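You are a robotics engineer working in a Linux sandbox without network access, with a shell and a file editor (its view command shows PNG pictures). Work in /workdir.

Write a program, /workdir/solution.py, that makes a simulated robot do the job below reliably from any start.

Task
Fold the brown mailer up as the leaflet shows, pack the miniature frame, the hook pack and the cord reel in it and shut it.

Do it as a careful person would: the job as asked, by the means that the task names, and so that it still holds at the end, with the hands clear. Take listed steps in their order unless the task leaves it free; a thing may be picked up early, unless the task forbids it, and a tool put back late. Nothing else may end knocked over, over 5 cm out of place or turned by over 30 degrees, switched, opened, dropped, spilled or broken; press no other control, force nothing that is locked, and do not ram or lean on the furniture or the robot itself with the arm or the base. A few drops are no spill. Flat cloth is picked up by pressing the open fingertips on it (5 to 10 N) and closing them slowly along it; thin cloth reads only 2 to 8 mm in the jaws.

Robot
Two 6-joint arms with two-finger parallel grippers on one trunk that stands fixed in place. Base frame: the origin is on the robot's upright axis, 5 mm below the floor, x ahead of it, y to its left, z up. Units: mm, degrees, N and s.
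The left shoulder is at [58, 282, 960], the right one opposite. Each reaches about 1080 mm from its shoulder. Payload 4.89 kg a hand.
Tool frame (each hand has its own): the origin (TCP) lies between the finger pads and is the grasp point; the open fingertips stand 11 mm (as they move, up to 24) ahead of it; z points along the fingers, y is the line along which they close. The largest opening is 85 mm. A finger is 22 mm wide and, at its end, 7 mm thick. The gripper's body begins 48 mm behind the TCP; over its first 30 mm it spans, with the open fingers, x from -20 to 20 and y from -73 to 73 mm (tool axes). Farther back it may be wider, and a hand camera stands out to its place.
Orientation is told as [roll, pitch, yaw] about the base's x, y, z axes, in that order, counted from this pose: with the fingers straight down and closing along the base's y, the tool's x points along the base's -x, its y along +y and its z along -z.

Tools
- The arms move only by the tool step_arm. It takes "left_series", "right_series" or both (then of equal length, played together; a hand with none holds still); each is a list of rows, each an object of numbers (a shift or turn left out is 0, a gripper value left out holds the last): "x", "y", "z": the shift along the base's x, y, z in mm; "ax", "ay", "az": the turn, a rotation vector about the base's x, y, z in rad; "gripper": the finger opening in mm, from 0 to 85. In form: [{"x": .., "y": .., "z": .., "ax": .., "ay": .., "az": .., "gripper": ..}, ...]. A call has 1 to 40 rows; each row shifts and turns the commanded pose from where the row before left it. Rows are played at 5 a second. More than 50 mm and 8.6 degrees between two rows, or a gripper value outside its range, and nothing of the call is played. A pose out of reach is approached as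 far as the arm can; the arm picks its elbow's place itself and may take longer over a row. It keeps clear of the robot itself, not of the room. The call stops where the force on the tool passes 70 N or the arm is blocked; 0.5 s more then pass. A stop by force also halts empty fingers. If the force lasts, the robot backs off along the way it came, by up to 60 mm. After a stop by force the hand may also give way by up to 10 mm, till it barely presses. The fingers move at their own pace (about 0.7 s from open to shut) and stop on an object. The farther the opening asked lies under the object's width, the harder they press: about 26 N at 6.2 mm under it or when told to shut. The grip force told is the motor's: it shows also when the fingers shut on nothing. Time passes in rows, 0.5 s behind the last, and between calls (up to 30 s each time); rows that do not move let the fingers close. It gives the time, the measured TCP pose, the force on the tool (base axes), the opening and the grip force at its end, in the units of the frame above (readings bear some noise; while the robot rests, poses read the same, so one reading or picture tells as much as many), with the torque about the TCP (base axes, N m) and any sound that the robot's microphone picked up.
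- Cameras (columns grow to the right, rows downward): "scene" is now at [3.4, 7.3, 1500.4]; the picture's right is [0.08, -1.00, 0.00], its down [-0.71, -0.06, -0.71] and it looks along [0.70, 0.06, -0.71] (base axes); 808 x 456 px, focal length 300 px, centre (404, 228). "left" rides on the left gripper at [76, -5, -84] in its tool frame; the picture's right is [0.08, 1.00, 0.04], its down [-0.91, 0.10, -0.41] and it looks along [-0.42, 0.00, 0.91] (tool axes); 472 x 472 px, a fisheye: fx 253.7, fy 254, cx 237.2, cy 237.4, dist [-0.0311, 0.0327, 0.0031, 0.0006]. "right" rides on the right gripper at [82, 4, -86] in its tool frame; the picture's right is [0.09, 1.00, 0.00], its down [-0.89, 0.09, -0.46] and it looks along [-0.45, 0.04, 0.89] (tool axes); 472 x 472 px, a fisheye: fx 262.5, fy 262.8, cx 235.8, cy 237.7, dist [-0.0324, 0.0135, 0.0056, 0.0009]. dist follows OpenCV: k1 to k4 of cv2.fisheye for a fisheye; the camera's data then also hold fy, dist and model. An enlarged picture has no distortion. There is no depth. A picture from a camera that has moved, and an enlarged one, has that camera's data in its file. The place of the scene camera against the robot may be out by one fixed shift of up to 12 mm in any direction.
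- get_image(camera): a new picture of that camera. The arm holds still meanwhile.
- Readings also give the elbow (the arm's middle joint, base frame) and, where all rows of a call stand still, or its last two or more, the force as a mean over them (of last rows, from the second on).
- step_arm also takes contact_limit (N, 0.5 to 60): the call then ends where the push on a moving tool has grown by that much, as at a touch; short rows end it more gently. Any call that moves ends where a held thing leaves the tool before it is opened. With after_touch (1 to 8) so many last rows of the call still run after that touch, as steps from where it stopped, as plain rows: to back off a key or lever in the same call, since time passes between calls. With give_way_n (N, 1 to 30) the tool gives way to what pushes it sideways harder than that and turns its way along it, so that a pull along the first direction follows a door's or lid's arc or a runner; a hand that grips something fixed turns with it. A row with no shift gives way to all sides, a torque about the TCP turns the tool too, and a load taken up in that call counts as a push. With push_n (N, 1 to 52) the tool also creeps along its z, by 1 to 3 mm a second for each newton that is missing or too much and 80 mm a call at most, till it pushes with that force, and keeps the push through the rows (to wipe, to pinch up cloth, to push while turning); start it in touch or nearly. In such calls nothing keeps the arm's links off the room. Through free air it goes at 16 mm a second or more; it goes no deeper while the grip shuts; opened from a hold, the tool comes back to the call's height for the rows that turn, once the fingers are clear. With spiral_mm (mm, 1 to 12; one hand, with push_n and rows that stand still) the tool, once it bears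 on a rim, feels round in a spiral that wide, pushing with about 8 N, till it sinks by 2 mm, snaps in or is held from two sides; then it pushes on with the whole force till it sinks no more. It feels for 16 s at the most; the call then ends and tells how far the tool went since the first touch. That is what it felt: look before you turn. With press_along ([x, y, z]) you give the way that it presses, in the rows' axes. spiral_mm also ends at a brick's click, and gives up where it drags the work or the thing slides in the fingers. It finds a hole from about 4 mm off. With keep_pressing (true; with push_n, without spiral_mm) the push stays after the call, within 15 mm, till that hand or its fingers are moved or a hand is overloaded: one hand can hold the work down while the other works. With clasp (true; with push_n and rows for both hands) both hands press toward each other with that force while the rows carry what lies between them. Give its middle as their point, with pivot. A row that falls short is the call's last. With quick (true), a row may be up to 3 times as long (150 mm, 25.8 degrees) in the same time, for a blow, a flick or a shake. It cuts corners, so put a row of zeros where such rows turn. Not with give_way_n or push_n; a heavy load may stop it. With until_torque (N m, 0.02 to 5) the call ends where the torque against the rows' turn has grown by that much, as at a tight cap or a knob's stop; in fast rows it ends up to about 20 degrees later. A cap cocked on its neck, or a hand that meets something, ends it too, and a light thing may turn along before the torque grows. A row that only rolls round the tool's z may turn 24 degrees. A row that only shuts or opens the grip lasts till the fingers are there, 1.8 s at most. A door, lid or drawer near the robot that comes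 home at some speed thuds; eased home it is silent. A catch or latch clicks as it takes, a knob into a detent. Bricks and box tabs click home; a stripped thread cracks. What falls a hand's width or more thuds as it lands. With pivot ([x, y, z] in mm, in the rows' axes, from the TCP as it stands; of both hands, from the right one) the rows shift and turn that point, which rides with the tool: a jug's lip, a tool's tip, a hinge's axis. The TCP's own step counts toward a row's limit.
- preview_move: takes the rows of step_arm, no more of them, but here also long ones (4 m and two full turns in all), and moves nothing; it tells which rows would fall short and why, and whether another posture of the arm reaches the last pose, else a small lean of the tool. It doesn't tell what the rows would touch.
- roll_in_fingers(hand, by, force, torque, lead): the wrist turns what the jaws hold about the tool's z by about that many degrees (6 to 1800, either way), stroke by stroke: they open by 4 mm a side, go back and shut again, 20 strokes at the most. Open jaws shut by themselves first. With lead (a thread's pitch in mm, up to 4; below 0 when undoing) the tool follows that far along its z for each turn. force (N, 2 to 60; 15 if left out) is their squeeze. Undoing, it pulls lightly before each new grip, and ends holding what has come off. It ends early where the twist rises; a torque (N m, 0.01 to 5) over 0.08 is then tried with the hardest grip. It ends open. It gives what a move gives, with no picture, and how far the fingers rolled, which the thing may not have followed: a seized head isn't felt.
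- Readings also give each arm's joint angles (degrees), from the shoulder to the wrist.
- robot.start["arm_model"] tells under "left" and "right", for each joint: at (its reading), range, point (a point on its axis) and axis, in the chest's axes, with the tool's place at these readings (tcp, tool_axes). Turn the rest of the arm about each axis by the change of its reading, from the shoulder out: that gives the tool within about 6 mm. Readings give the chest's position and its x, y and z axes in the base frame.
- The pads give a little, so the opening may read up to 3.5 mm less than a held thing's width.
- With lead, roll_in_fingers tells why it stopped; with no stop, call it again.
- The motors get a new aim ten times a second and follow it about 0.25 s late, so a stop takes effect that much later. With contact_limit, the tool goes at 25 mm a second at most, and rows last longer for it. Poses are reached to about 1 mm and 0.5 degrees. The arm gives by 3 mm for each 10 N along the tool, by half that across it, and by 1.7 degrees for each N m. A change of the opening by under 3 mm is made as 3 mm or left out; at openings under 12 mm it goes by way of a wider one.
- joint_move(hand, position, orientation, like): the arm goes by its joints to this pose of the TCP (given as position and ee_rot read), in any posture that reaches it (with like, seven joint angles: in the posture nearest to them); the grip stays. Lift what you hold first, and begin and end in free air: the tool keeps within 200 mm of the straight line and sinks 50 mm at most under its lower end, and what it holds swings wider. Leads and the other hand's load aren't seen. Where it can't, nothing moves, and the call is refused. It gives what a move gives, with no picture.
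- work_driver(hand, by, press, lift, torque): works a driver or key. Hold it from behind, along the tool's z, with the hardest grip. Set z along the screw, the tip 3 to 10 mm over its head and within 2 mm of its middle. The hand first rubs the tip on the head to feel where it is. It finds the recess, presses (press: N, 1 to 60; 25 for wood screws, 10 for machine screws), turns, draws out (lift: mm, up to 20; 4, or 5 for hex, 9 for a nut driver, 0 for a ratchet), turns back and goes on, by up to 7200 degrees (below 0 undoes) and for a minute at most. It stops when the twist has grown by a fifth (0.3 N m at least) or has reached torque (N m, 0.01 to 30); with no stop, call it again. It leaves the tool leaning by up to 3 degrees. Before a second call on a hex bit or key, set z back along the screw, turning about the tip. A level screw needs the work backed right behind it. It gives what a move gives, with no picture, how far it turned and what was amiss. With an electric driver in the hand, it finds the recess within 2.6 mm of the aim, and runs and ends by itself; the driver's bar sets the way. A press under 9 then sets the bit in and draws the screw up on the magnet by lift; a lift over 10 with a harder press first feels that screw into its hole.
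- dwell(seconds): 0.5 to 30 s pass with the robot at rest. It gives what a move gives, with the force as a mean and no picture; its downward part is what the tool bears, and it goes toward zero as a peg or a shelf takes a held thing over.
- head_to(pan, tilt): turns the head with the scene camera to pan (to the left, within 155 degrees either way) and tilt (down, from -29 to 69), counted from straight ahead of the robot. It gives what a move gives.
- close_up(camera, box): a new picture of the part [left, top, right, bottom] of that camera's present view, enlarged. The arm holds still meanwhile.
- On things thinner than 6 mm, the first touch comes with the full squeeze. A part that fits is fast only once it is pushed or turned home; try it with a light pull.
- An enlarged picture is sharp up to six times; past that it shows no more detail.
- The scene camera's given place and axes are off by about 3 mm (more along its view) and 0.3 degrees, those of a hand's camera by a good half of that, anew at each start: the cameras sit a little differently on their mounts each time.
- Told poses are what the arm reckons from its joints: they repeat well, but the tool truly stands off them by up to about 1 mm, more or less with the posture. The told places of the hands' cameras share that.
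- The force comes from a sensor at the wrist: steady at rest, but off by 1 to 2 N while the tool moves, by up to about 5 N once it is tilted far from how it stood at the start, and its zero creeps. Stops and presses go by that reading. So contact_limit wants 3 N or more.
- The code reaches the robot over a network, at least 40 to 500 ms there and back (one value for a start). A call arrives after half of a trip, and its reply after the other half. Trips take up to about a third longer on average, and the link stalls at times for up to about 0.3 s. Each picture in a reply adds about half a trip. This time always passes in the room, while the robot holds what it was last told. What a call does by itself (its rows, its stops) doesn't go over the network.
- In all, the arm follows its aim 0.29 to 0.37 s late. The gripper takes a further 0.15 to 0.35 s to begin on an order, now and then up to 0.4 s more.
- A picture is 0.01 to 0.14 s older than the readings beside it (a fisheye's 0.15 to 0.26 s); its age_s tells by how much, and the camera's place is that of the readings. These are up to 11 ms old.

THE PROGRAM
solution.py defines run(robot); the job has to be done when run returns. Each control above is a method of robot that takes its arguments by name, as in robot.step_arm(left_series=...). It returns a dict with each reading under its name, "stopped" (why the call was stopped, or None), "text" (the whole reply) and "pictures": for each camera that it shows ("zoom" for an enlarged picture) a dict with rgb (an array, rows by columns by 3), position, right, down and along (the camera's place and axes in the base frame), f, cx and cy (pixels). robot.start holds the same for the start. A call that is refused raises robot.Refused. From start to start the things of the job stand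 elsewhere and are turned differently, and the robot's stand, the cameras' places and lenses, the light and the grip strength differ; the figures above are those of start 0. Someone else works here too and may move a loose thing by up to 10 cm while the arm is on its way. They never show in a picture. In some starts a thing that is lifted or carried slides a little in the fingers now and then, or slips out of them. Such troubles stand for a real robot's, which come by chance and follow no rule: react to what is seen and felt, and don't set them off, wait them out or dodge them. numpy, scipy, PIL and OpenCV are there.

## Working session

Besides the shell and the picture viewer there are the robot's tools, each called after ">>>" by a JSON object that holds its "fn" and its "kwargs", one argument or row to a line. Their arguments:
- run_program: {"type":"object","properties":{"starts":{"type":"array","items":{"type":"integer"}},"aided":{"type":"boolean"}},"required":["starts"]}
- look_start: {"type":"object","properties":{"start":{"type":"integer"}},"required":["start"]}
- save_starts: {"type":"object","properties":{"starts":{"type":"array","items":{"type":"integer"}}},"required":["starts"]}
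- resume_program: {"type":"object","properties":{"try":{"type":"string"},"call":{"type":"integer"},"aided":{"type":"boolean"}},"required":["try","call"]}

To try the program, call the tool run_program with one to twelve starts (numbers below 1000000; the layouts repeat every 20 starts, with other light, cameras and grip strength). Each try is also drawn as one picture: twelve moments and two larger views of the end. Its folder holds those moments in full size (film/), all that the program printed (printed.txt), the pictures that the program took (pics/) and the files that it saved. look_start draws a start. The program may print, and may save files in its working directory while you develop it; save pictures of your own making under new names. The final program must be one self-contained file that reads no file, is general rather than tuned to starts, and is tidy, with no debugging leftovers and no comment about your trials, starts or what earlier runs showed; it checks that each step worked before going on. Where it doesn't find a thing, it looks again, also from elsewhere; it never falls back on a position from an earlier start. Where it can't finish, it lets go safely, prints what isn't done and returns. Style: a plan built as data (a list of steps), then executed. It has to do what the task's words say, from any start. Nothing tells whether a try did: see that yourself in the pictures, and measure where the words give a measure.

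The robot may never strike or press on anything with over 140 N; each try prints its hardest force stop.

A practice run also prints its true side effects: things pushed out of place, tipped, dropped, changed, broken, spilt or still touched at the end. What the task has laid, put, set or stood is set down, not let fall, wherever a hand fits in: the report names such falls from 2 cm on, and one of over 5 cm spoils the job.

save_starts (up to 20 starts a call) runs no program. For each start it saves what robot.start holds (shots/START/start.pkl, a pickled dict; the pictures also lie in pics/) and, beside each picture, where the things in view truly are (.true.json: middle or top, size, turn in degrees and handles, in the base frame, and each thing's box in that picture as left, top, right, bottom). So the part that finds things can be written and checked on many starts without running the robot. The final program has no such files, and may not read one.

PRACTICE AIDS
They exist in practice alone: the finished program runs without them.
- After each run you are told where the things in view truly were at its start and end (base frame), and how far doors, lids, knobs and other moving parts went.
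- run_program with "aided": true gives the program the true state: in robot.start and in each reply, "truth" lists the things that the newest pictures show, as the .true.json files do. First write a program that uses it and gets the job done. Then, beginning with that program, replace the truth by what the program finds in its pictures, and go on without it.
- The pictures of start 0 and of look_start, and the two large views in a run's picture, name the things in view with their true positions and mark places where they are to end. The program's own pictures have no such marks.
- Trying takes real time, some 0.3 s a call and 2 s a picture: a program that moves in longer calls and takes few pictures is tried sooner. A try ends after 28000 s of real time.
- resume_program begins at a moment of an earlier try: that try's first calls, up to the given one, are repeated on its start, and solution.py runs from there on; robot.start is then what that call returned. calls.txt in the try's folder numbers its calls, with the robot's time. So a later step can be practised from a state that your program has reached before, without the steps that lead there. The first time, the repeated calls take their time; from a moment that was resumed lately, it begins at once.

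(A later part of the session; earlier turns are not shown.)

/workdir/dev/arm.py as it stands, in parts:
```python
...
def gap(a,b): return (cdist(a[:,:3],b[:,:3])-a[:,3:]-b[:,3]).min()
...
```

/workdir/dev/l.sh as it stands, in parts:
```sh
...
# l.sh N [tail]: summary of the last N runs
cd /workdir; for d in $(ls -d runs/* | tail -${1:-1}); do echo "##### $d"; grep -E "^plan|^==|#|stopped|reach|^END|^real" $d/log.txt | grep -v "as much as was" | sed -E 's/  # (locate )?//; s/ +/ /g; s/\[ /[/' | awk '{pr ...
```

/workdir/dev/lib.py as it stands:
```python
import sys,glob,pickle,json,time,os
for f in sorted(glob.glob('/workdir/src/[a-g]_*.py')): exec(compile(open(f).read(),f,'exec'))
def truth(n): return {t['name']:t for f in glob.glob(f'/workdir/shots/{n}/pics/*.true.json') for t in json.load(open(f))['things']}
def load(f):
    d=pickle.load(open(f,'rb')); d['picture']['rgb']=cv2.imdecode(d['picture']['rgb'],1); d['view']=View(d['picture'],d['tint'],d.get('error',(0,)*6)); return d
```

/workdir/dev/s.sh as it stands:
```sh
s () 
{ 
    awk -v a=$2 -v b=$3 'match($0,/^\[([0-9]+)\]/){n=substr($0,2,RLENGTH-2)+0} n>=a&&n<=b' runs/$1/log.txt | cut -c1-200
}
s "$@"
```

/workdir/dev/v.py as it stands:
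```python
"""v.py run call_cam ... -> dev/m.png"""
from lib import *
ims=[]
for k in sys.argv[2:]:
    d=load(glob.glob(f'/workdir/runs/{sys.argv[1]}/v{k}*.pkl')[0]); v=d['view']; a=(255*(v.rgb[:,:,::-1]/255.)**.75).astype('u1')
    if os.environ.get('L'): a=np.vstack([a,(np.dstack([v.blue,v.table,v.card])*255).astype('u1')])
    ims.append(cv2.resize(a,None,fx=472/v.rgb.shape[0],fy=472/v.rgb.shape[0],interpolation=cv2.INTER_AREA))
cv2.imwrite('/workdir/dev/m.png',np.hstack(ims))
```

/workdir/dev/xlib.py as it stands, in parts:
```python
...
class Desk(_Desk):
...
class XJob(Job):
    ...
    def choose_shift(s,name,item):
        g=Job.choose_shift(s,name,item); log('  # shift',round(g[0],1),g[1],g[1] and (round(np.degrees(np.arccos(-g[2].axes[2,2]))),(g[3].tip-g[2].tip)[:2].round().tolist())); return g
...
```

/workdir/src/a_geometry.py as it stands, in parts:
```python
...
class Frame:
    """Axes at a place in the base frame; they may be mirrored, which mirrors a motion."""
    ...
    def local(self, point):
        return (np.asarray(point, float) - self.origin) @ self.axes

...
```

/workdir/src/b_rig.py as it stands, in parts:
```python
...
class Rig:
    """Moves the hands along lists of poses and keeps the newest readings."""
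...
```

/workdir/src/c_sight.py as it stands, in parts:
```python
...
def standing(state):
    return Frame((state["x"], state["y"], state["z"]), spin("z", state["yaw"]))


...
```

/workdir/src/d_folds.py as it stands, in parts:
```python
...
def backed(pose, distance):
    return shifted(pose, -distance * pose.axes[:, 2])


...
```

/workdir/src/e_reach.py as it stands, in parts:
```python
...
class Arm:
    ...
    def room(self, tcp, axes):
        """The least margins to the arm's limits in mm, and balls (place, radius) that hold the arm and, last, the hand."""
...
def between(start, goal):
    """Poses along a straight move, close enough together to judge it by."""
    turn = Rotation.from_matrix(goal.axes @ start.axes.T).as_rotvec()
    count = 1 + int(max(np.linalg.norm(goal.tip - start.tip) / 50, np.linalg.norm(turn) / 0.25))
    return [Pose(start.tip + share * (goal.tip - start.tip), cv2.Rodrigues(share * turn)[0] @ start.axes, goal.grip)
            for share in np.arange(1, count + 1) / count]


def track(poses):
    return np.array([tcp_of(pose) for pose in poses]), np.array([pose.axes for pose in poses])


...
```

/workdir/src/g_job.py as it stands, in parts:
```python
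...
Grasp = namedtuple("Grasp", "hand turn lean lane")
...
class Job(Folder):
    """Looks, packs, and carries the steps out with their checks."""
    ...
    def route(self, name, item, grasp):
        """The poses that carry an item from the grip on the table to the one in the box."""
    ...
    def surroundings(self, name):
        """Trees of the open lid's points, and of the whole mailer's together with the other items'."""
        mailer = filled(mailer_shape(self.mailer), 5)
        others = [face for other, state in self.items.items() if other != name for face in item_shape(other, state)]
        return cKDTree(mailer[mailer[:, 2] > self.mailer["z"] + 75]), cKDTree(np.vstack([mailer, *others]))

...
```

View /workdir/runs/044_start49/film.png

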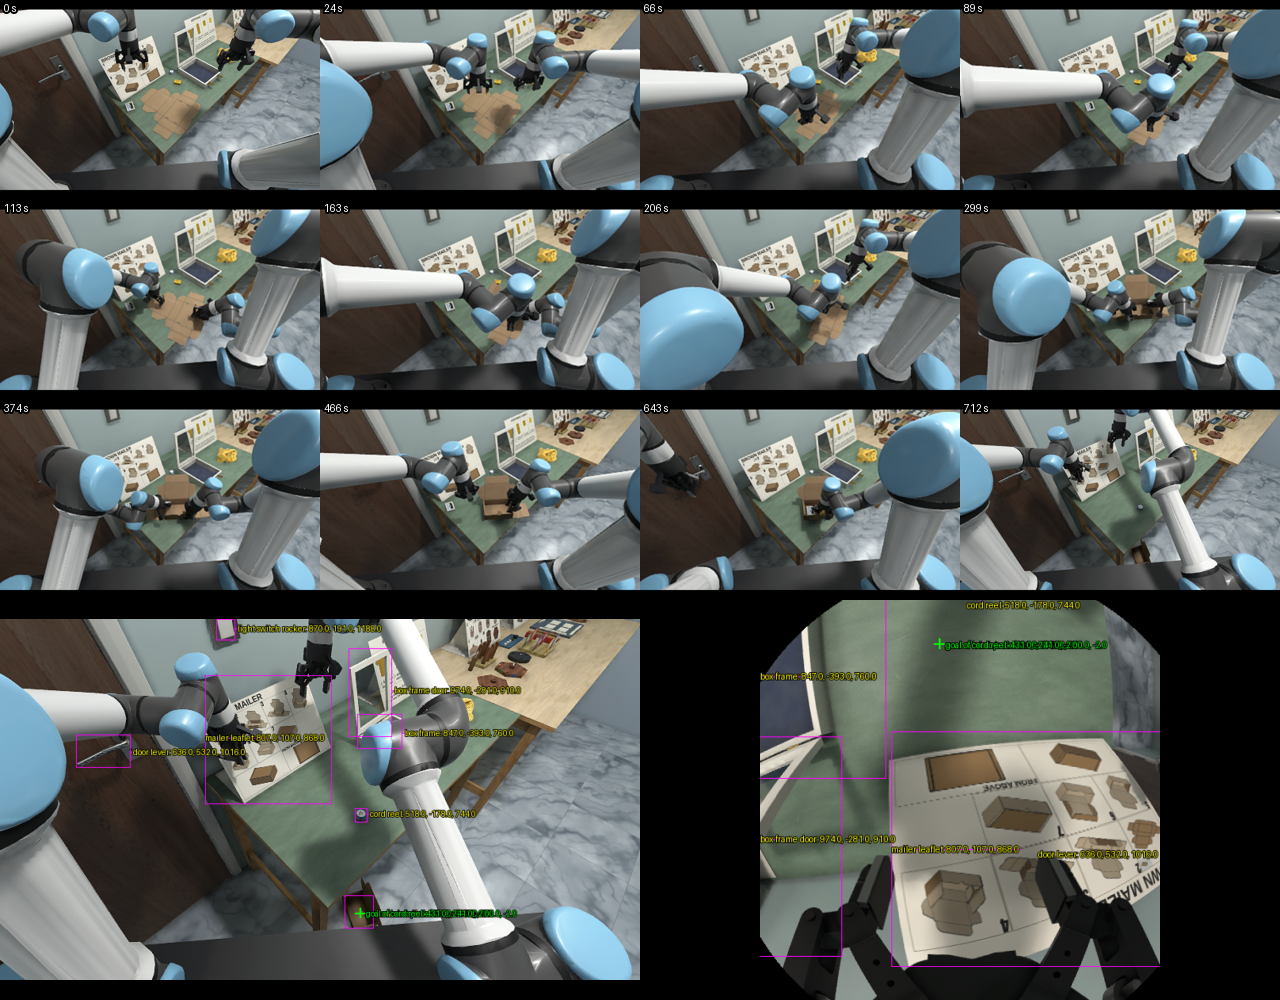

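```bash
cd /workdir; for n in 40 45 43 55 42 47; do echo "#### $n"; grep -A60 "^== shut" runs/044_start$n/log.txt | grep -E "#|^END" | sed -E 's/  # (locate )?//; s/ +/ /g; s/\[ /[/' | cut -c1-70 | tr '\n' '|'; echo; done; grep -n -B3 -A2 "70 N" runs/044_start43/log.txt | cut -c1-330; grep -h "leant\|rubbed\|touched\|brush" runs/044_start*/log.txt | cut -c1-400
```

```text
#### 40
err [0.2 -0.3 -0.4] 0.4 back 90/91 lid 41/91|err [1.2 -0.5 -0.4] 0.2 back 90/91 lid 92/91|err [0.7 -0.3 -0.4] 0.1 back 90/91 lid 40/91|err [0.2 -0.9 -0.4] 0.1 back 90/91 lid 41/91|err [0.1 -0.4 -0.4] 0.1 back 90/91 lid 39/91|err [0.7 -1.2 -0.4] 0.0 back 90/91 lid 84/91|err [0.6 -1. -0.4] 0.0 back 90/91 lid 38/91|err [0.4 -0.9 -0.4] -0.0 back 90/91 lid 42/91|err [0.2 -0.3 -0.4] 0.0 back 90/91 lid 40/91|END {'F': 89, 'B': 91, 'lid': 91, 'tuck': 89, 'eLF': 90, 'eRF': 90, 'e|
#### 45
err [1.1 -0.8 -0.7] 0.5 back 90/91 lid 37/90|err [1.7 -0.8 -0.7] 0.2 back 90/91 lid 37/90|err [1.1 -1.6 -0.7] 0.3 back 90/91 lid 37/90|err [1.3 -1. -0.7] 0.3 back 90/91 lid 38/90|err [1. -0.7 -0.7] 0.3 back 90/91 lid 36/90|err [1. -1.5 -0.7] 0.1 back 90/91 lid 45/90|err [1. -1.3 -0.7] 0.2 back 90/91 lid 37/90|err [1.3 -0.8 -0.7] 0.1 back 90/91 lid 39/90|err [1.4 -0.9 -0.7] 0.2 back 90/91 lid 37/91|END {'F': 89, 'B': 91, 'lid': 91, 'tuck': 89, 'eLF': 90, 'eRF': 90, 'e|
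#### 43
err [0.1 -0.7 -0.2] 0.5 back 90/91 lid 80/79|err [0.7 -0.6 -0.2] 0.2 back 90/91 lid 80/79|err [0.5 -0.5 -0.2] 0.2 back 90/91 lid 80/79|err [-0. -0.3 -0.2] 0.3 back 90/91 lid 80/79|err [0.4 -0.2 -0.2] 0.3 back 90/91 lid 90/90|ev 0.13|err [-0.4 -1.1 -0.2] 0.2 back 90/91 lid 105/90|END {'F': 90, 'B': 91, 'lid': 90, 'tuck': 90, 'eLF': 90, 'eRF': 90, 'e|
#### 55
err [0.1 -0.2 -0.9] 0.8 back 90/91 lid 89/91|ev 0.06|err [0.7 -0.7 -0.9] 0.6 back 90/91 lid 104/91|END {'F': 89, 'B': 91, 'lid': 91, 'tuck': 88, 'eLF': 90, 'eRF': 90, 'e|
#### 42
err [0.1 -1.4 -0.5] 0.8 back 90/91 lid 88/89|ev -0.01|err [-0.5 -1.7 -0.5] 0.4 back 90/91 lid 91/89|END {'F': 89, 'B': 91, 'lid': 89, 'tuck': 90, 'eLF': 90, 'eRF': 90, 'e|
#### 47
err [0.4 0.3 -0.2] 0.3 back 90/91 lid 87/89|ev 0.35|err [0.7 -0.2 -0.2] 0.5 back 90/91 lid 103/89|END {'F': 89, 'B': 91, 'lid': 89, 'tuck': 90, 'eLF': 90, 'eRF': 90, 'e|
56-[71] feel L(-9 178 133|1 -2 -6|3) tuck=-2 
57-[72] raise_back L(-10 -11 170|1 4 -6|3) F=2 B=105 lid=10 tuck=-18 mailer(0 1 4 y0 t2) 
58-[73] raise_back L(-10 72 184|-2 -1 -10|3) B=76 tuck=-4 
59:[74] raise_back L(-9 74 186|-1 0 -1|44) B=69 lid=14 mailer(0 0 2 y0 t0) ['stopped in row 2 (right hand): the force on the tool passed its limit at 70 N (the readings are from after the stop); the commanded pose is now the me']
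60-[75] retreat L(-9 74 185|0 1 0|58) B=67 
61-[76] retreat L(-165 -38 174|-1 -1 0|58) B=55 
--
244-  # ev 0.59
245-== pack the miniature frame None call 279 t 594
246-[280] release L(-39 -58 6|0 -1 2|3) mailer(-1 -2 2 y0 t0) 
247:[281] release L(-40 -58 7|0 0 -2|26) ['stopped in row 3 (left hand): the force on the tool passed its limit at 70 N (the readings are from after the stop); the commanded pose is now the mea']
248-[282] retreat L(-39 -58 7|-1 0 -1|40) mailer(0 0 2 y-1 t0) 
249-[283] retreat L(-164 -41 176|-1 0 0|40) 
[301] take L(97 404 9|0 0 1|75) leaflet(-206 373 133 y39 t0) ['the left forearm leant on something, up to 12 N']
[66] raise_back R(12 -9 170|3 8 -6|3) B=106 lid=8 tuck=-15 mailer(2 -2 3 y-1 t1) ['the left forearm leant on something, up to 5 N']
[79] set_back R(-3 155 241|1 0 0|0) B=147 lid=-37 eRB=-40 ['the left forearm leant on something, up to 6 N']
[80] set_back R(168 42 248|-1 1 1|0) ['the left forearm leant on something, up to 7 N']
[81] perform R(164 -37 173|-1 0 1|0) eRB=-38 ['the left forearm leant on something, up to 7 N']
[82] shows_done R(164 -37 174|-1 0 1|0) ['the left forearm leant on something, up to 7 N']
[86] release L(1 -24 5|3 -2 2|0) B=141 lid=-30 mailer(0 1 2 y0 t0) ['the left forearm leant on something, up to 8 N']
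[87] lift_off L(0 -24 103|0 -2 -2|0) B=89 lid=-23 eLB=-37 mailer(2 2 2 y0 t0) ['the left forearm leant on something, up to 5 N']
[358] pack R(25 -11 77|0 -1 -1|38) B=91 lid=2 tuck=-10 mailer(84 -131 -13 y-12 t32) frame(60 -136 6 y70 t32) pack(110 -168 -30 y250 t32) reel(25 -13 78 y65 t0) ['the right forearm leant on something, up to 20 N']
```

View /workdir/runs/044_start47/film.png

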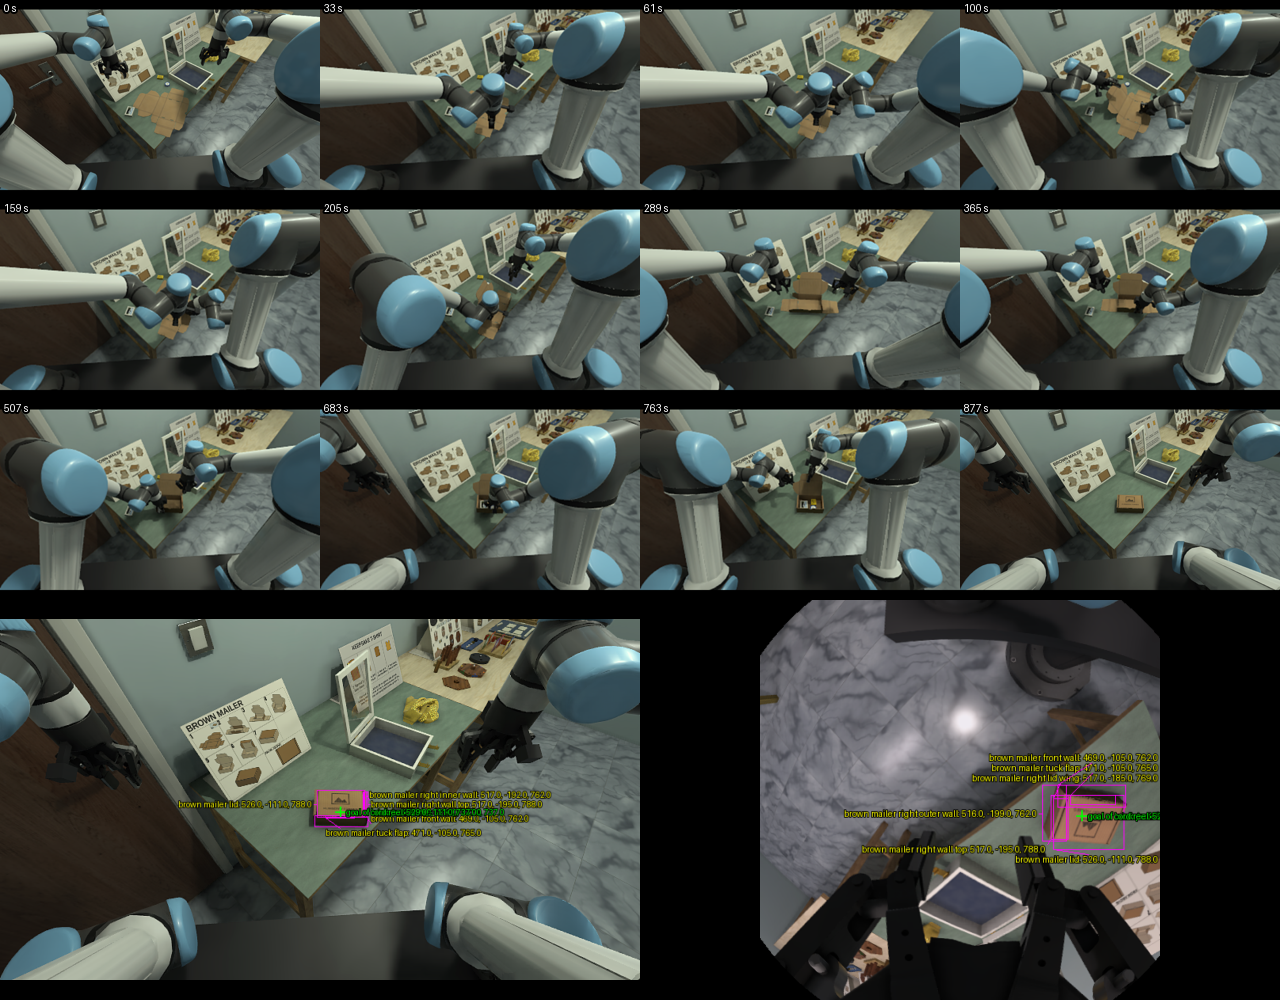

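```bash
cd /workdir/dev && cat > t_moved.py <<'E'
"""t_moved.py RUNGLOB: when did bystanders move"""
import glob,pickle,sys,numpy as np
for d in sorted(glob.glob('/workdir/runs/'+sys.argv[1]+'*')):
    last={}
    for f in sorted(glob.glob(d+'/v*.pkl')):
        q=pickle.load(open(f,'rb'))
        for k,t in q['truth'].items():
            if k.startswith('brown') or k in('miniature frame','hook pack','cord reel') or 'yaw' not in t: continue
            now=np.r_[t['centre'],t['yaw']]
            if k in last and abs(now-last[k][0]).max()>2: print(d[-2:],last[k][1],f[-14:-4],q['goal'],k,(now-last[k][0]).round())
            last[k]=now,f.split('/')[-1][:4]
E
python3 t_moved.py 044; grep -l "leaflet(" ../runs/044*/log.txt; python3 - <<'E'
import glob,pickle
q=pickle.load(open(sorted(glob.glob('/workdir/runs/044_start47/v*.pkl'))[-1],'rb'))
print([k for k in q['truth'] if not k.startswith('brown')])
E
grep -E "^plan|^==" ../runs/044_start47/log.txt | cut -c1-150 | head -16
```

```text
42 v299 /v307_left pack the hook pack mailer leaflet [11.  8.  0.  0.]
49 v351 v354_right pack the cord reel box frame [ 5. -7.  0.  2.]
../runs/044_start42/log.txt
['miniature frame', 'hook pack', 'cord reel', 'left brass clasp', 'mailer leaflet', 'right brass clasp', 'door lever', 'box frame door', 'box frame']
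== survey the table and plan the work None call 0 t 0
plan 6 ['(40, -5, (((172, 54), 0), ((172, 54), 24)))', 'l', 'r(180,)', 'r'] [([296.0, 129.0], -96)]
== slide the mailer to the table's edge None call 25 t 33
== lift the back wall left call 39 t 57
== set the back wall upright left call 78 t 130
== fold the front wall up right call 89 t 161
== fold the right front ear in right call 111 t 202
== fold the right back ear in right call 135 t 252
== fold the left front ear in left call 145 t 279
== fold the left back ear in left call 170 t 328
== square the back wall left call 180 t 356
== fold the left outer wall up left call 187 t 367
== lock the left inner wall left call 201 t 395
== fold the right outer wall up right call 218 t 427
== lock the right inner wall right call 247 t 478
== pack the miniature frame None call 264 t 510
```

```bash
cd /workdir && ls runs/044_start47/film runs/044_start47/pics | head -40 | tr '\n' ' '; python3 - <<'E'
import glob,pickle
for f in sorted(glob.glob('/workdir/runs/044_start47/v*.pkl'))[::14]:
    q=pickle.load(open(f,'rb')); t=q['truth']; print(f[-14:-4],[ (t[k]['centre'],t[k].get('yaw',t[k].get('now'))) for k in('box frame','left brass clasp','box frame door') if k in t])
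E
python3 - <<'E'
import cv2,glob,numpy as np
f=sorted(glob.glob('/workdir/runs/044_start47/film/*'))
a=[cv2.imread(x) for x in (f[0],f[11])]
print([x.shape for x in a],f[0],f[11])
cv2.imwrite('/workdir/dev/m.png',np.hstack([cv2.resize(x[0:330,300:700],None,fx=1.7,fy=1.7) for x in a]))
E
```

```text
runs/044_start47/film: 00_0s.png 01_33s.png 02_61s.png 03_100s.png 04_159s.png 05_205s.png 06_289s.png 07_365s.png 08_507s.png 09_683s.png 10_763s.png 11_877s.png  runs/044_start47/pics: 000_left.json 000_left.png 000_right.json 000_right.png 000_scene.json 000_scene.png 003_scene.json 003_scene.png 004_zoom.json 004_zoom.png 007_left.json 007_left.png 008_right.json 008_right.png 018_left.json 018_left.png 019_right.json 019_right.png 022_left.json 022_left.png 023_right.json 023_right.png 027_left.json 027_left.png 028_right.json v003_scene [([641.0, -380.0, 778.0], 80.0)]
/v042_left [([641.0, -380.0, 778.0], 80.0)]
/v117_left [([641.0, -380.0, 778.0], 80.0)]
/v179_left [([641.0, -380.0, 778.0], 80.0)]
/v263_left [([641.0, -380.0, 778.0], 80.0)]
/v312_left [([641.0, -380.0, 778.0], 80.0)]
v366_right [([802.0, -313.0, 761.0], -46.0), ([641.0, -380.0, 778.0], 80.0), ([933.0, -186.0, 923.0], 105.0)]
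v421_right [([802.0, -313.0, 761.0], -46.0), ([641.0, -380.0, 778.0], 80.0), ([933.0, -186.0, 923.0], 105.0)]
[(400, 640, 3), (400, 640, 3)] /workdir/runs/044_start47/film/00_0s.png /workdir/runs/044_start47/film/11_877s.png
```

View /workdir/dev/m.png

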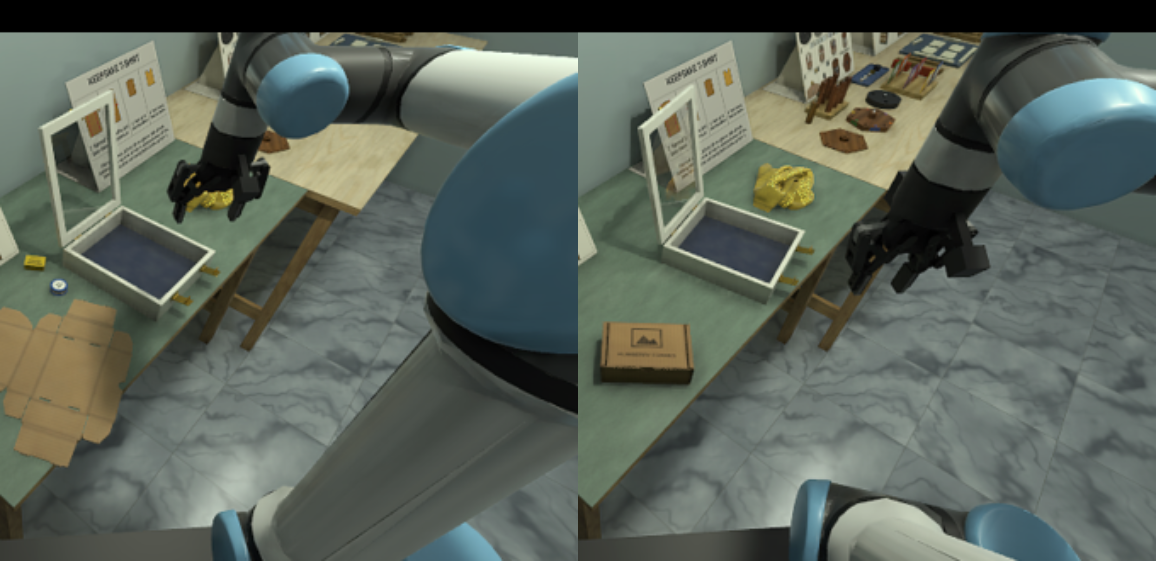

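```bash
cd /workdir && python3 - <<'E'
import cv2,glob,numpy as np
f=sorted(glob.glob('/workdir/runs/044_start47/film/*'))
a=[cv2.resize(cv2.imread(x)[50:270,250:480],None,fx=1.4,fy=1.4) for x in f[2:10]]
for im,n in zip(a,f[2:10]): cv2.putText(im,n.split('_')[-1][:-4],(5,20),0,.6,(0,255,255),2); cv2.circle(im,(int((396-250)*1.4),int((178-50)*1.4)),3,(0,0,255),-1)
cv2.imwrite('/workdir/dev/m.png',np.vstack([np.hstack(a[:4]),np.hstack(a[4:])]))
E
bash dev/s.sh 044_start47 112 124
```

```text
[112] release L(-31 10 4|0 -1 2|0) 
[113] lift_off L(-31 10 104|0 -1 0|0) 
[114] release L(-165 -38 175|0 0 0|0) 
[115] hover L(-39 -56 107|0 -1 1|54) 
  # locate err [-0.4  0.  -0.2] -0.6 back 87/88 lid -19/-21
[119] pinch_front L(-39 -56 8|0 -1 1|54) 
[120] pinch_front L(-39 -57 8|0 -1 0|3) F=90 
[121] pinch_front L(-43 74 8|0 -1 1|3) B=84 mailer(23 59 2 y-69 t0) 
[122] pinch_front L(-43 74 7|-6 -1 31|3) 
  # locate err [ 0.  -0.5 -0.2] -0.4 back 85/84 lid -24/-22
```

View /workdir/dev/m.png

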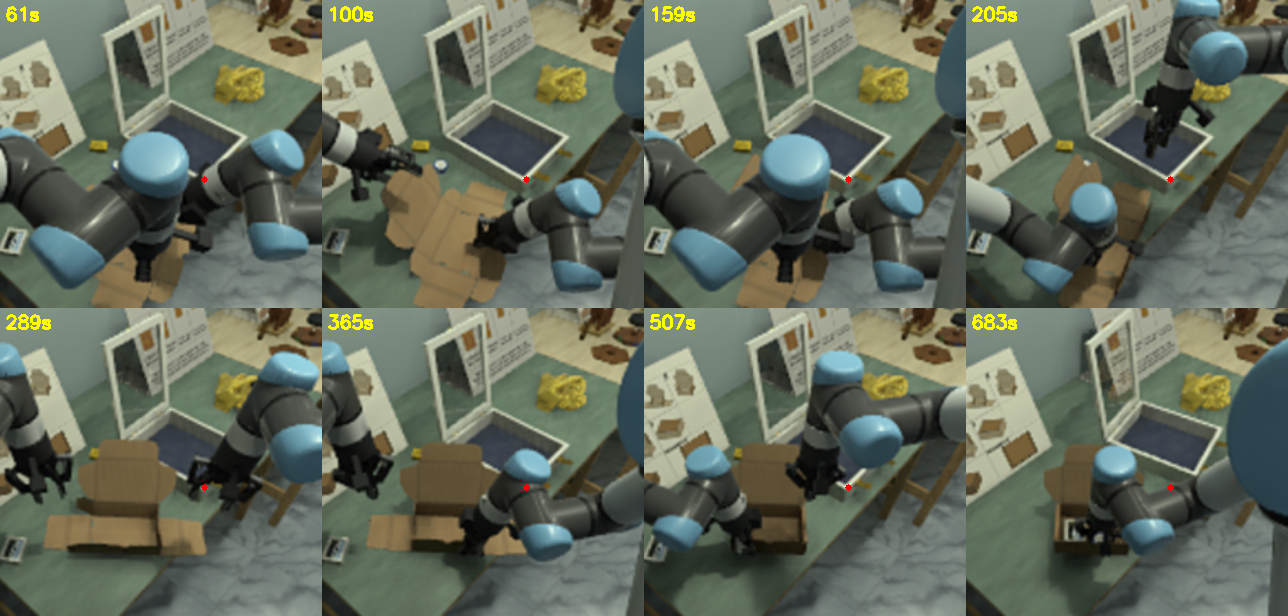

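```bash
cd /workdir && bash dev/s.sh 044_start47 308 375 | grep -v "locate\|size" | cut -c1-150; echo; bash dev/s.sh 044_start42 290 304 | grep -v "locate\|size"| cut -c1-150;  bash dev/s.sh 044_start42 326 350 | grep -v "locate\|size"| cut -c1-150
```

```text
[310] gather L(-164 -43 175|1 0 0|0) R(288 -111 337|-1 0 0|0) 
[314] approach L(-85 270 93|1 -1 1|85) 
  # spot hook [2. 0.] 0
[317] take L(-83 282 37|1 -1 1|79) 
[318] take L(-83 290 6|1 1 1|79) 
[319] take L(-83 291 7|1 0 1|49) pack(-83 288 9 y176 t0) 
[320] set_nearer L(-110 230 8|1 -1 1|49) pack(-112 228 9 y136 t0) 
[321] set_nearer L(-164 -42 174|1 0 1|66) 
  # grasp 0.7 left 0 -22 -1
[322] gather L(-164 -42 174|1 0 1|66) R(288 -111 337|0 0 1|0) 
[326] approach L(-86 206 91|1 0 1|85) 
  # spot hook [-0. -0.] 0
[329] take L(-103 219 37|1 0 1|54) 
[330] take L(-112 228 7|2 0 0|54) 
[331] take L(-112 228 7|1 0 0|35) 
[332] pack L(29 -10 75|2 0 1|35) pack(29 -11 77 y92 t0) 
[333] set_down L(28 23 35|2 0 1|35) pack(27 23 36 y92 t0) 
[334] set_down L(28 23 10|1 0 1|35) pack(28 24 12 y92 t0) 
[335] set_down L(29 23 10|1 -1 1|42) mailer(2 -2 2 y1 t0) 
[336] pack L(29 22 36|1 0 0|42) 
[337] pack L(29 -22 121|1 0 1|42) 
[338] pack L(-164 -46 174|1 0 1|42) 
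  # spot hook None None
  # spot hook [8. 2.] 4
== pack the cord reel None call 341 t 647
  # grasp 0.5 right 315 8 1
[342] gather L(-472 -193 335|1 1 0|42) R(166 -39 175|0 0 2|0) 
[346] approach R(-10 222 94|0 0 0|85) 
  # spot cord [-0. -0.] 44
[349] take R(-16 212 37|-1 0 1|58) 
[350] take R(-19 209 5|0 0 1|58) 
[351] take R(-19 210 6|-1 0 0|42) reel(-18 210 11 y232 t0) 
[352] pack R(174 -17 47|0 0 0|42) reel(174 -18 51 y91 t0) 
[353] pack R(23 -9 74|0 0 0|42) reel(23 -11 78 y90 t0) 
[354] set_down R(23 -25 34|0 0 1|42) reel(23 -26 38 y90 t0) 
[355] set_down R(23 -25 9|0 0 0|42) reel(23 -26 13 y90 t0) 
[356] set_down R(24 -25 7|0 1 0|49) 
[357] pack R(24 -25 33|0 0 0|49) 
[358] pack R(23 -42 127|0 0 0|49) 
[359] pack R(164 -42 175|0 0 0|49) 
  # spot cord None None
  # spot cord [3. 2.] 6
== fold the right wing in right call 362 t 690
[363] hover L(-166 -39 174|1 -1 0|42) 
[367] astride_tuck L(20 103 173|1 0 1|85) 
[368] astride_tuck L(21 93 144|-1 0 1|14) 
[369] astride_tuck L(20 94 144|-1 0 3|3) tuck=0 frame(-40 0 12 y272 t0) 
[370] pinch_lid L(20 94 143|0 2 9|3) lid=-23 
[374] fold_wing R(111 107 104|0 0 1|0) 
[375] fold_wing R(43 65 123|2 -1 1|0) wR=167 

[293] gather L(-163 -46 174|0 0 1|0) R(394 -198 320|0 0 0|0) 
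[297] approach L(50 388 86|0 0 1|85) 
  # spot hook [ 2. -2.] -2
[300] take L(81 399 36|-1 0 1|75) 
[301] take L(97 404 9|0 0 1|75) leaflet(-206 373 133 y39 t0) ['the left forearm leant on something, up to 12 N']
[302] take L(96 405 10|-1 -1 1|47) pack(95 405 10 y-69 t0) 
[303] set_nearer L(7 295 10|-1 0 0|47) pack(7 295 10 y-67 t0) 
[304] set_nearer L(-164 -46 176|-1 1 1|64) 
  # grasp 0.4 left 180 8 -1
[329] approach R(234 113 93|0 -1 0|85) 
  # spot cord [1. 0.] 51
[332] take R(226 119 35|0 0 0|58) 
[333] take R(224 122 4|0 0 0|58) 
[334] take R(224 123 5|0 0 0|41) 
[335] pack R(217 63 44|0 0 0|31) reel(223 119 9 y209 t0) ['stopped in row 6 (right hand): the held thing left the tool; the commanded pose is now the 
[336] retreat R(217 62 43|0 0 0|45) 
[337] retreat R(164 -37 175|0 0 1|45) 
== pack the cord reel None call 337 t 716
[338] gather L(-165 -43 174|-1 1 1|42) R(165 -37 175|0 0 1|45) 
  # spot cord None None
  # spot cord None None
[342] gather L(-358 -93 321|-1 0 2|42) R(393 -200 321|-1 1 0|45) 
  # spot cord [ 0. -2.] 53
  # grasp 0.1 right 225 8 1.0
[346] gather L(-359 -93 321|0 0 0|42) R(166 -37 175|0 0 1|45) 
[350] approach R(233 108 94|0 0 1|85) 
  # spot cord [0. 0.] 53
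```

```bash
cd /workdir/dev; cat >> lib.py <<'E'
def job(f):
    d=pickle.load(open(glob.glob('/workdir/runs/'+f)[0],'rb')); n=int(glob.glob('/workdir/runs/'+f)[0].split('start')[1].split('/')[0])
    class R: pass
    r=R(); r.start={**pickle.load(open(f'/workdir/shots/0/start.pkl','rb')),**d['start']}; j=Job(Rig(r))
    j.mailer,j.items,j.slots,j.tints,j.errors=d['mailer'],d['items'],d['slots'],d['tints'],d['errors']; j.desk=Desk(j.arms,Frame(*d['corner']),d['obstacles']); j.saved=d; return j
E
cat > /tmp/t.py <<'E'
import sys; sys.path.insert(0,'/workdir/dev')
from lib import *
np.set_printoptions(linewidth=200,suppress=True)
def show(j,k,h,rt):
    tr=track([p for l in zip(rt,rt[1:]) for p in between(*l)]); _,b=j.arms[h].room(*tr); m,_=j.surroundings(k)
    g=m.query(b[...,:3])[0]-b[...,3]; print('lid ',g.min(0).round()); i=np.unravel_index(g.argmin(),g.shape); print('  at',standing(j.mailer).local(tr[0][i[0]]).round(),standing(j.mailer).local(b[i][:3]).round())
    g=j.desk.gap(b[...,:3])-b[...,3]; print('obst',g.min(0).round(),j.desk.gap(tr[0]).min())
j=job('044_start49/job347.pkl'); k='cord reel'; show(j,k,'right',j.route(k,j.items[k],Grasp('right',180,22,-1)))
j=job('044_start47/job341.pkl'); show(j,k,'right',j.route(k,j.items[k],Grasp('right',315,8,1)))
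j=job('044_start46/job286.pkl'); k='hook pack'; show(j,k,'right',j.route(k,j.items[k],Grasp('right',180,8,-1)))
j=job('044_start42/job292.pkl'); c,h,f,l=j.choose_shift(k,j.items[k]); print(c,h); show(j,k,h,[backed(f,90),f,l])
print(j.saved['truth']['mailer leaflet'], np.vstack(j.saved['obstacles'][:5]).mean(0),np.vstack(j.saved['obstacles'][:5]).max(0))
E
python3 /tmp/t.py; sed -n 1,48p arm.py
```

```text
lid  [390. 353. 324. 310. 267. 200. 135.  68.  13.  16.  12.  77.  55.  36.  11.  37.  10.  42.]
  at [-198.  117.   70.] [-148.  101.  111.]
obst [536. 504. 492. 486. 403. 333. 271. 212. 166. 176. 181.  95.  61.  32. 116.  20.  16.  39.] 40.0
lid  [416. 401. 379. 372. 327. 259. 196. 145. 117.  87.  70. 117.  78.  51. 124.  48.  31.  76.]
  at [208.  45.  69.] [173.  81. 113.]
obst [498. 496. 493. 508. 432. 369. 312. 263. 217. 194. 181.  76.  67.  55.  52.  90.  40.  40.] 20.0
lid  [436. 407. 387. 382. 297. 227. 162. 108.  72.  73.  70. 103.  67.  30. 119.  15.  29.  31.]
  at [28. 22. 32.] [ 28.  47. 122.]
obst [616. 592. 551. 505. 431. 352. 282. 209. 143. 148. 166.  88.  85.  76.  36. 101. 110.  47.] 85.44003745317531
2.788664062933586 left
lid  [366. 304. 251. 209. 201. 158. 137. 142. 138.  88.  36.  94.  98. 128. 141. 163. 138. 224.]
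  at [  6. 292.  29.] [-142.  159.  198.]
obst [458. 408. 364. 330. 194. 149. 100.  50.   2.  58.  98.  60.  52.  36.  22.  31.  21.  22.] 67.0820393249937
{'name': 'mailer leaflet', 'centre': [852.0, 287.0, 882.0], 'size': [420.0, 193.0, 265.0], 'yaw': -43.0, 'tilt': 0, 'foot_top_z': [749.0, 1015.0]} [849.7037  287.22095 826.46045] [1072.564    503.01733 1013.46375]
"""offline UR5e pair model: FK, IK by continuation, spheres for collision"""
import pickle,numpy as np,cv2
from scipy.spatial.transform import Rotation as Ro
M=pickle.load(open('/workdir/shots/2/start.pkl','rb'))['arm_model']; J=[0,1,3,4,5,6]
def rod(a,t):
    K=np.array([[0,-a[2],a[1]],[a[2],0,-a[0]],[-a[1],a[0],0]]); return np.eye(3)+np.sin(t)*K+(1-np.cos(t))*K@K
def seg(a,b,r,d=25):
    n=int(np.linalg.norm(b-a)/d)+2; return [np.r_[a+(b-a)*t,r] for t in np.linspace(0,1,n)]
def reach(g): return np.sqrt(57.5**2-(g/2-5.5)**2)-33
def hand_spheres(g):
    v=lambda *a:np.array(a,float); S=[]; t=reach(g)
    for s in(-1,1):
        for x in(-7,0,7): S+=seg(v(x,s*(g/2+4),t-4),v(x,s*(g/2+4),t-36),4,8)
        for x in(-6,6): S+=seg(v(x,s*(g/2+9),t-30),v(x,s*(g/2+24),t-51),7.5,10)+seg(v(x,s*(g/2+24),t-51),v(x,s*56,-84),7.5,12)
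        for x in(-13,0,13): S+=seg(v(x,s*(g/2+8),t-45),v(x,s*13,-78),6.5,12)
    S+=seg(v(0,-22,-68),v(0,22,-68),20,11)+seg(v(0,0,-108),v(0,0,-160),40,13)
    S+=[v(84,0,-100,26),v(60,0,-115,20),v(-40,-10,-78,16),v(-40,10,-78,16),v(-40,0,-100,16)]
    return np.array(S)
class Arm:
    def __init__(s,h):
        m=M[h]; s.h=h; s.at=np.array(m['at'])[J]; s.ax=np.array(m['axis'])[J]; s.ax/=np.linalg.norm(s.ax,axis=1)[:,None]; s.p=np.array(m['point'])[J]+(0,0,960); s.rng=np.array(m['range'])[J]
        s.tcp=np.array(m['tcp'])+(0,0,960); s.T=np.array(m['tool_axes']).T; s.q=s.at.copy()
        p=s.p; out=(p[0]-p[1])/138; e=p[2]-out*131; w=p[5]+(0,0,100); f=(w-p[4])/100
        s.sph={1:np.array(seg(p[1],e,50)+seg(p[1]-out*20,p[1]+out*100,60)),2:np.array(seg(p[2]-out*20,p[2]-out*140,55)+seg(p[2],p[3],38)),
               3:np.array(seg(p[3]+out*20,p[3]-out*120,40)),4:np.array(seg(p[4]-f*10,w+f*10,40)+seg(w+(0,0,20),w-(0,0,60),40)),0:np.array(seg(p[0]+(0,0,20),p[0]-(0,0,150),60))}
        s.hs={}
    def fk(s,q):
        R=np.eye(3); t=np.zeros(3); L=[]; A=[]; P=[]
        for i in range(6):
            A.append(R@s.ax[i]); P.append(R@s.p[i]+t); r=rod(s.ax[i],np.radians(q[i]-s.at[i])); t=t+R@(s.p[i]-r@s.p[i]); R=R@r; L.append((R,t))
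        s.L=L; s.A=np.array(A); s.P=np.array(P); return R@s.tcp+t,R@s.T
    def ik(s,p,T):
        q=s.q.copy()
        for k in range(25):
            c,R=s.fk(q); e=np.r_[p-c,200*cv2.Rodrigues(T@R.T)[0].ravel()]
            if np.linalg.norm(e)<1: break
            Jm=np.c_[np.cross(s.A,c-s.P),200*s.A].T
            dq=np.degrees(np.linalg.solve(Jm.T@Jm+25*np.eye(6),Jm.T@e)); q+=dq*min(1,25/abs(dq).max())
        s.q=q; s.c,s.R=c,R; return np.linalg.norm(e)
    def margin(s): return np.minimum(s.q-s.rng[:,0],s.rng[:,1]-s.q)
    def spheres(s,g):
        g=int(round(g/5)*5)
        if g not in s.hs: s.hs[g]=hand_spheres(g)
        o={k:np.c_[v[:,:3]@s.L[k][0].T+s.L[k][1],v[:,3]] for k,v in s.sph.items()}; v=s.hs[g]; o[5]=np.c_[v[:,:3]@s.R.T+s.c,v[:,3]]; return o
from scipy.spatial.distance import cdist
def gap(a,b): return (cdist(a[:,:3],b[:,:3])-a[:,3:]-b[:,3]).min()
def boxgap(S,lo,hi):
    d=np.maximum(np.array(lo)-S[:,:3],S[:,:3]-np.array(hi)); return (np.where(d.max(1)>0,np.linalg.norm(np.maximum(d,0),axis=1),d.max(1))-S[:,3]).min()
```

```bash
cd /workdir && grep "passed its limit" runs/0{39,40,41,42,44}*/log.txt | sed -E 's/runs\///; s/\/log.txt//; s/\(the readings.*//; s/the force on the tool//' | cut -c1-200; bash dev/s.sh 044_start43 44 50; bash dev/s.sh 044_start43 76 86; bash dev/s.sh 044_start43 272 281
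```

```text
039_start12:[65] raise_back L(-11 72 193|0 0 1|50) B=64 lid=21 mailer(-1 -1 1 y0 t0) ['stopped in row 3 (right hand):  passed its limit at 70 N 
042_start42:[97] raise_front R(25 -18 53|0 -2 2|60) ['stopped in row 4 (right hand):  passed its limit at 70 N 
042_start47:[91] raise_front R(27 -91 83|1 0 1|61) ['stopped in row 13 (right hand):  passed its limit at 70 N 
042_start47:[109] raise_front R(17 -86 17|-15 -15 26|61) mailer(2 4 2 y0 t0) ['stopped in row 4 (right hand):  passed its limit at 83 N 
042_start47:[126] raise_front R(26 -94 28|-3 -3 7|61) ['stopped in row 13 (right hand):  passed its limit at 93 N 
044_start43:[74] raise_back L(-9 74 186|-1 0 -1|44) B=69 lid=14 mailer(0 0 2 y0 t0) ['stopped in row 2 (right hand):  passed its limit at 70 N 
044_start43:[281] release L(-40 -58 7|0 0 -2|26) ['stopped in row 3 (left hand):  passed its limit at 70 N 
[44] press_floor R(0 -25 8|-2 1 2|0) 
[45] press_floor R(0 -25 5|-2 1 10|0) 
[46] press_floor R(0 -25 4|-5 -1 34|0) 
  # locate err [ 0.2  0.2 -0.2] -0.4 back 1/-0 lid -1/-0
[50] lift_tuck L(-12 233 5|0 0 1|85) 
[76] retreat L(-165 -38 174|-1 -1 0|58) B=55 
[77] release R(1 -25 7|-2 0 2|0) 
[78] lift_off R(1 -25 107|-1 0 1|0) 
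[79] release R(165 -40 174|0 -1 0|0) 
== lift the back wall left call 79 t 155
[80] hover R(0 -24 108|-1 0 2|0) 
  # locate err [ 0.7 -0.5 -0.2] -0.1 back 50/54 lid 20/12
[84] press_floor R(0 -25 8|-2 0 2|0) 
[85] press_floor R(0 -25 5|-1 -3 10|0) 
[86] press_floor R(0 -25 4|-2 -4 34|0) 
  # locate err [ 0.5 -0.2 -0.2] 0.1 back 55/54 lid 11/12
[272] seat_tabs R(81 -1 60|0 0 0|0) 
[273] seat_tabs R(81 -1 55|-1 -8 25|0) tR=95 iR=86 
[274] lift_off R(81 -1 146|0 0 0|0) 
[275] perform R(163 -42 175|-1 0 0|0) 
[276] shows_done R(163 -41 175|-1 0 0|0) 
  # locate err [ 0.  -1.  -0.2] 0.1 back 90/89 lid -22/-20
  # ev 0.59
== pack the miniature frame None call 279 t 594
[280] release L(-39 -58 6|0 -1 2|3) mailer(-1 -2 2 y0 t0) 
[281] release L(-40 -58 7|0 0 -2|26) ['stopped in row 3 (left hand): the force on the tool passed its limit at 70 N (the readings are from after the stop); the commanded pose is now the mea']
```

```bash
cd /workdir && grep -n "^== shut" runs/044_start4{0,5,3}/log.txt | cut -c1-90; a=$(grep -m1 "^== shut" runs/044_start43/log.txt | awk '{print $(NF-2)}'); bash dev/s.sh 044_start43 $((a+1)) $((a+18)); ls runs/044_start45/v4[3-5]* runs/044_start40/v4[3-5]* | sed 's/runs.044_start//' | tr '\n' ' '
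```

```text
runs/044_start40/log.txt:373:== shut the lid left call 414 t 802
runs/044_start40/log.txt:398:== shut the lid left call 440 t 855
runs/044_start40/log.txt:430:== shut the lid left call 479 t 919
runs/044_start45/log.txt:370:== shut the lid left call 413 t 863
runs/044_start45/log.txt:395:== shut the lid left call 439 t 919
runs/044_start45/log.txt:427:== shut the lid left call 478 t 986
runs/044_start43/log.txt:394:== shut the lid left call 439 t 943
runs/044_start43/log.txt:419:== shut the lid left call 465 t 1001
[440] shut_lid L(-2 179 89|0 1 -1|0) 
[441] shut_lid L(-1 67 137|-1 4 -3|0) lid=-5 
[442] shut_lid L(0 -12 100|-3 4 -1|0) lid=56 
[443] shut_lid L(0 -29 113|-1 4 -2|43) 
[444] shut_lid L(0 -33 102|0 0 2|43) tuck=67 
[445] shut_lid L(0 -30 99|-1 -3 3|38) tuck=87 
[446] shut_lid L(0 -28 98|-3 -4 4|33) tuck=100 
[447] shut_lid L(0 -26 97|-3 -6 5|28) lid=59 tuck=110 
[448] shut_lid L(0 -31 86|0 -6 5|28) lid=67 
[449] shut_lid L(0 -36 71|-1 -7 5|28) lid=76 tuck=107 
[450] shut_lid L(1 -43 71|0 -1 2|40) tuck=99 
[451] shut_lid L(0 -49 69|0 2 2|51) lid=79 
[452] shut_lid L(1 -49 68|-4 3 13|52) 
[453] shut_lid L(1 -46 66|-7 8 24|53) 
[454] shut_lid L(1 -45 65|-8 12 28|53) wL=102 frame(-37 6 12 y81 t0) 
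[455] shut_lid L(1 -52 121|0 0 -1|50) wL=99 
[456] perform L(-164 -39 63|-1 -1 -2|50) 
[457] shows_done L(-164 -39 63|-1 -1 -2|50) 
  # locate err [ 0.1 -0.7 -0.2] 0.5 back 90/91 lid 80/79
40/v434_left.pkl 40/v435_right.pkl 40/v443_left.pkl 40/v444_right.pkl 40/v448_left.pkl 40/v449_right.pkl 40/v452_left.pkl 40/v453_right.pkl 45/v433_left.pkl 45/v434_right.pkl 45/v442_left.pkl 45/v443_right.pkl 45/v447_left.pkl 45/v448_right.pkl 45/v451_left.pkl 45/v452_right.pkl 
```

```bash
cd /workdir/dev; python3 v.py 044_start45 433 434 442 && cp m.png /tmp/a.png && L=1 python3 v.py 044_start40 434 435 443 && python3 -c "
import cv2,numpy as np
cv2.imwrite('m.png',cv2.resize(np.vstack([cv2.imread('/tmp/a.png'),cv2.imread('m.png')]),None,fx=.8,fy=.8,interpolation=cv2.INTER_AREA))"; cd ..; for f in runs/04[124]*/log.txt; do for w in wL wR; do grep -o " $w=[0-9]*" $f | cut -d= -f2 | awk '$1>140{m=$1;getline;printf "%s>%s ",m,$1}'; done; done
```

```text
161>94 154>90 161>94 161>94 162>95 163>96 160>94 160>94 166>97 161>95 162>95 171>101 168>99 166>98 166>98 165>97 164>96 165>97 172>101 167>98 172>101 165>97 
```

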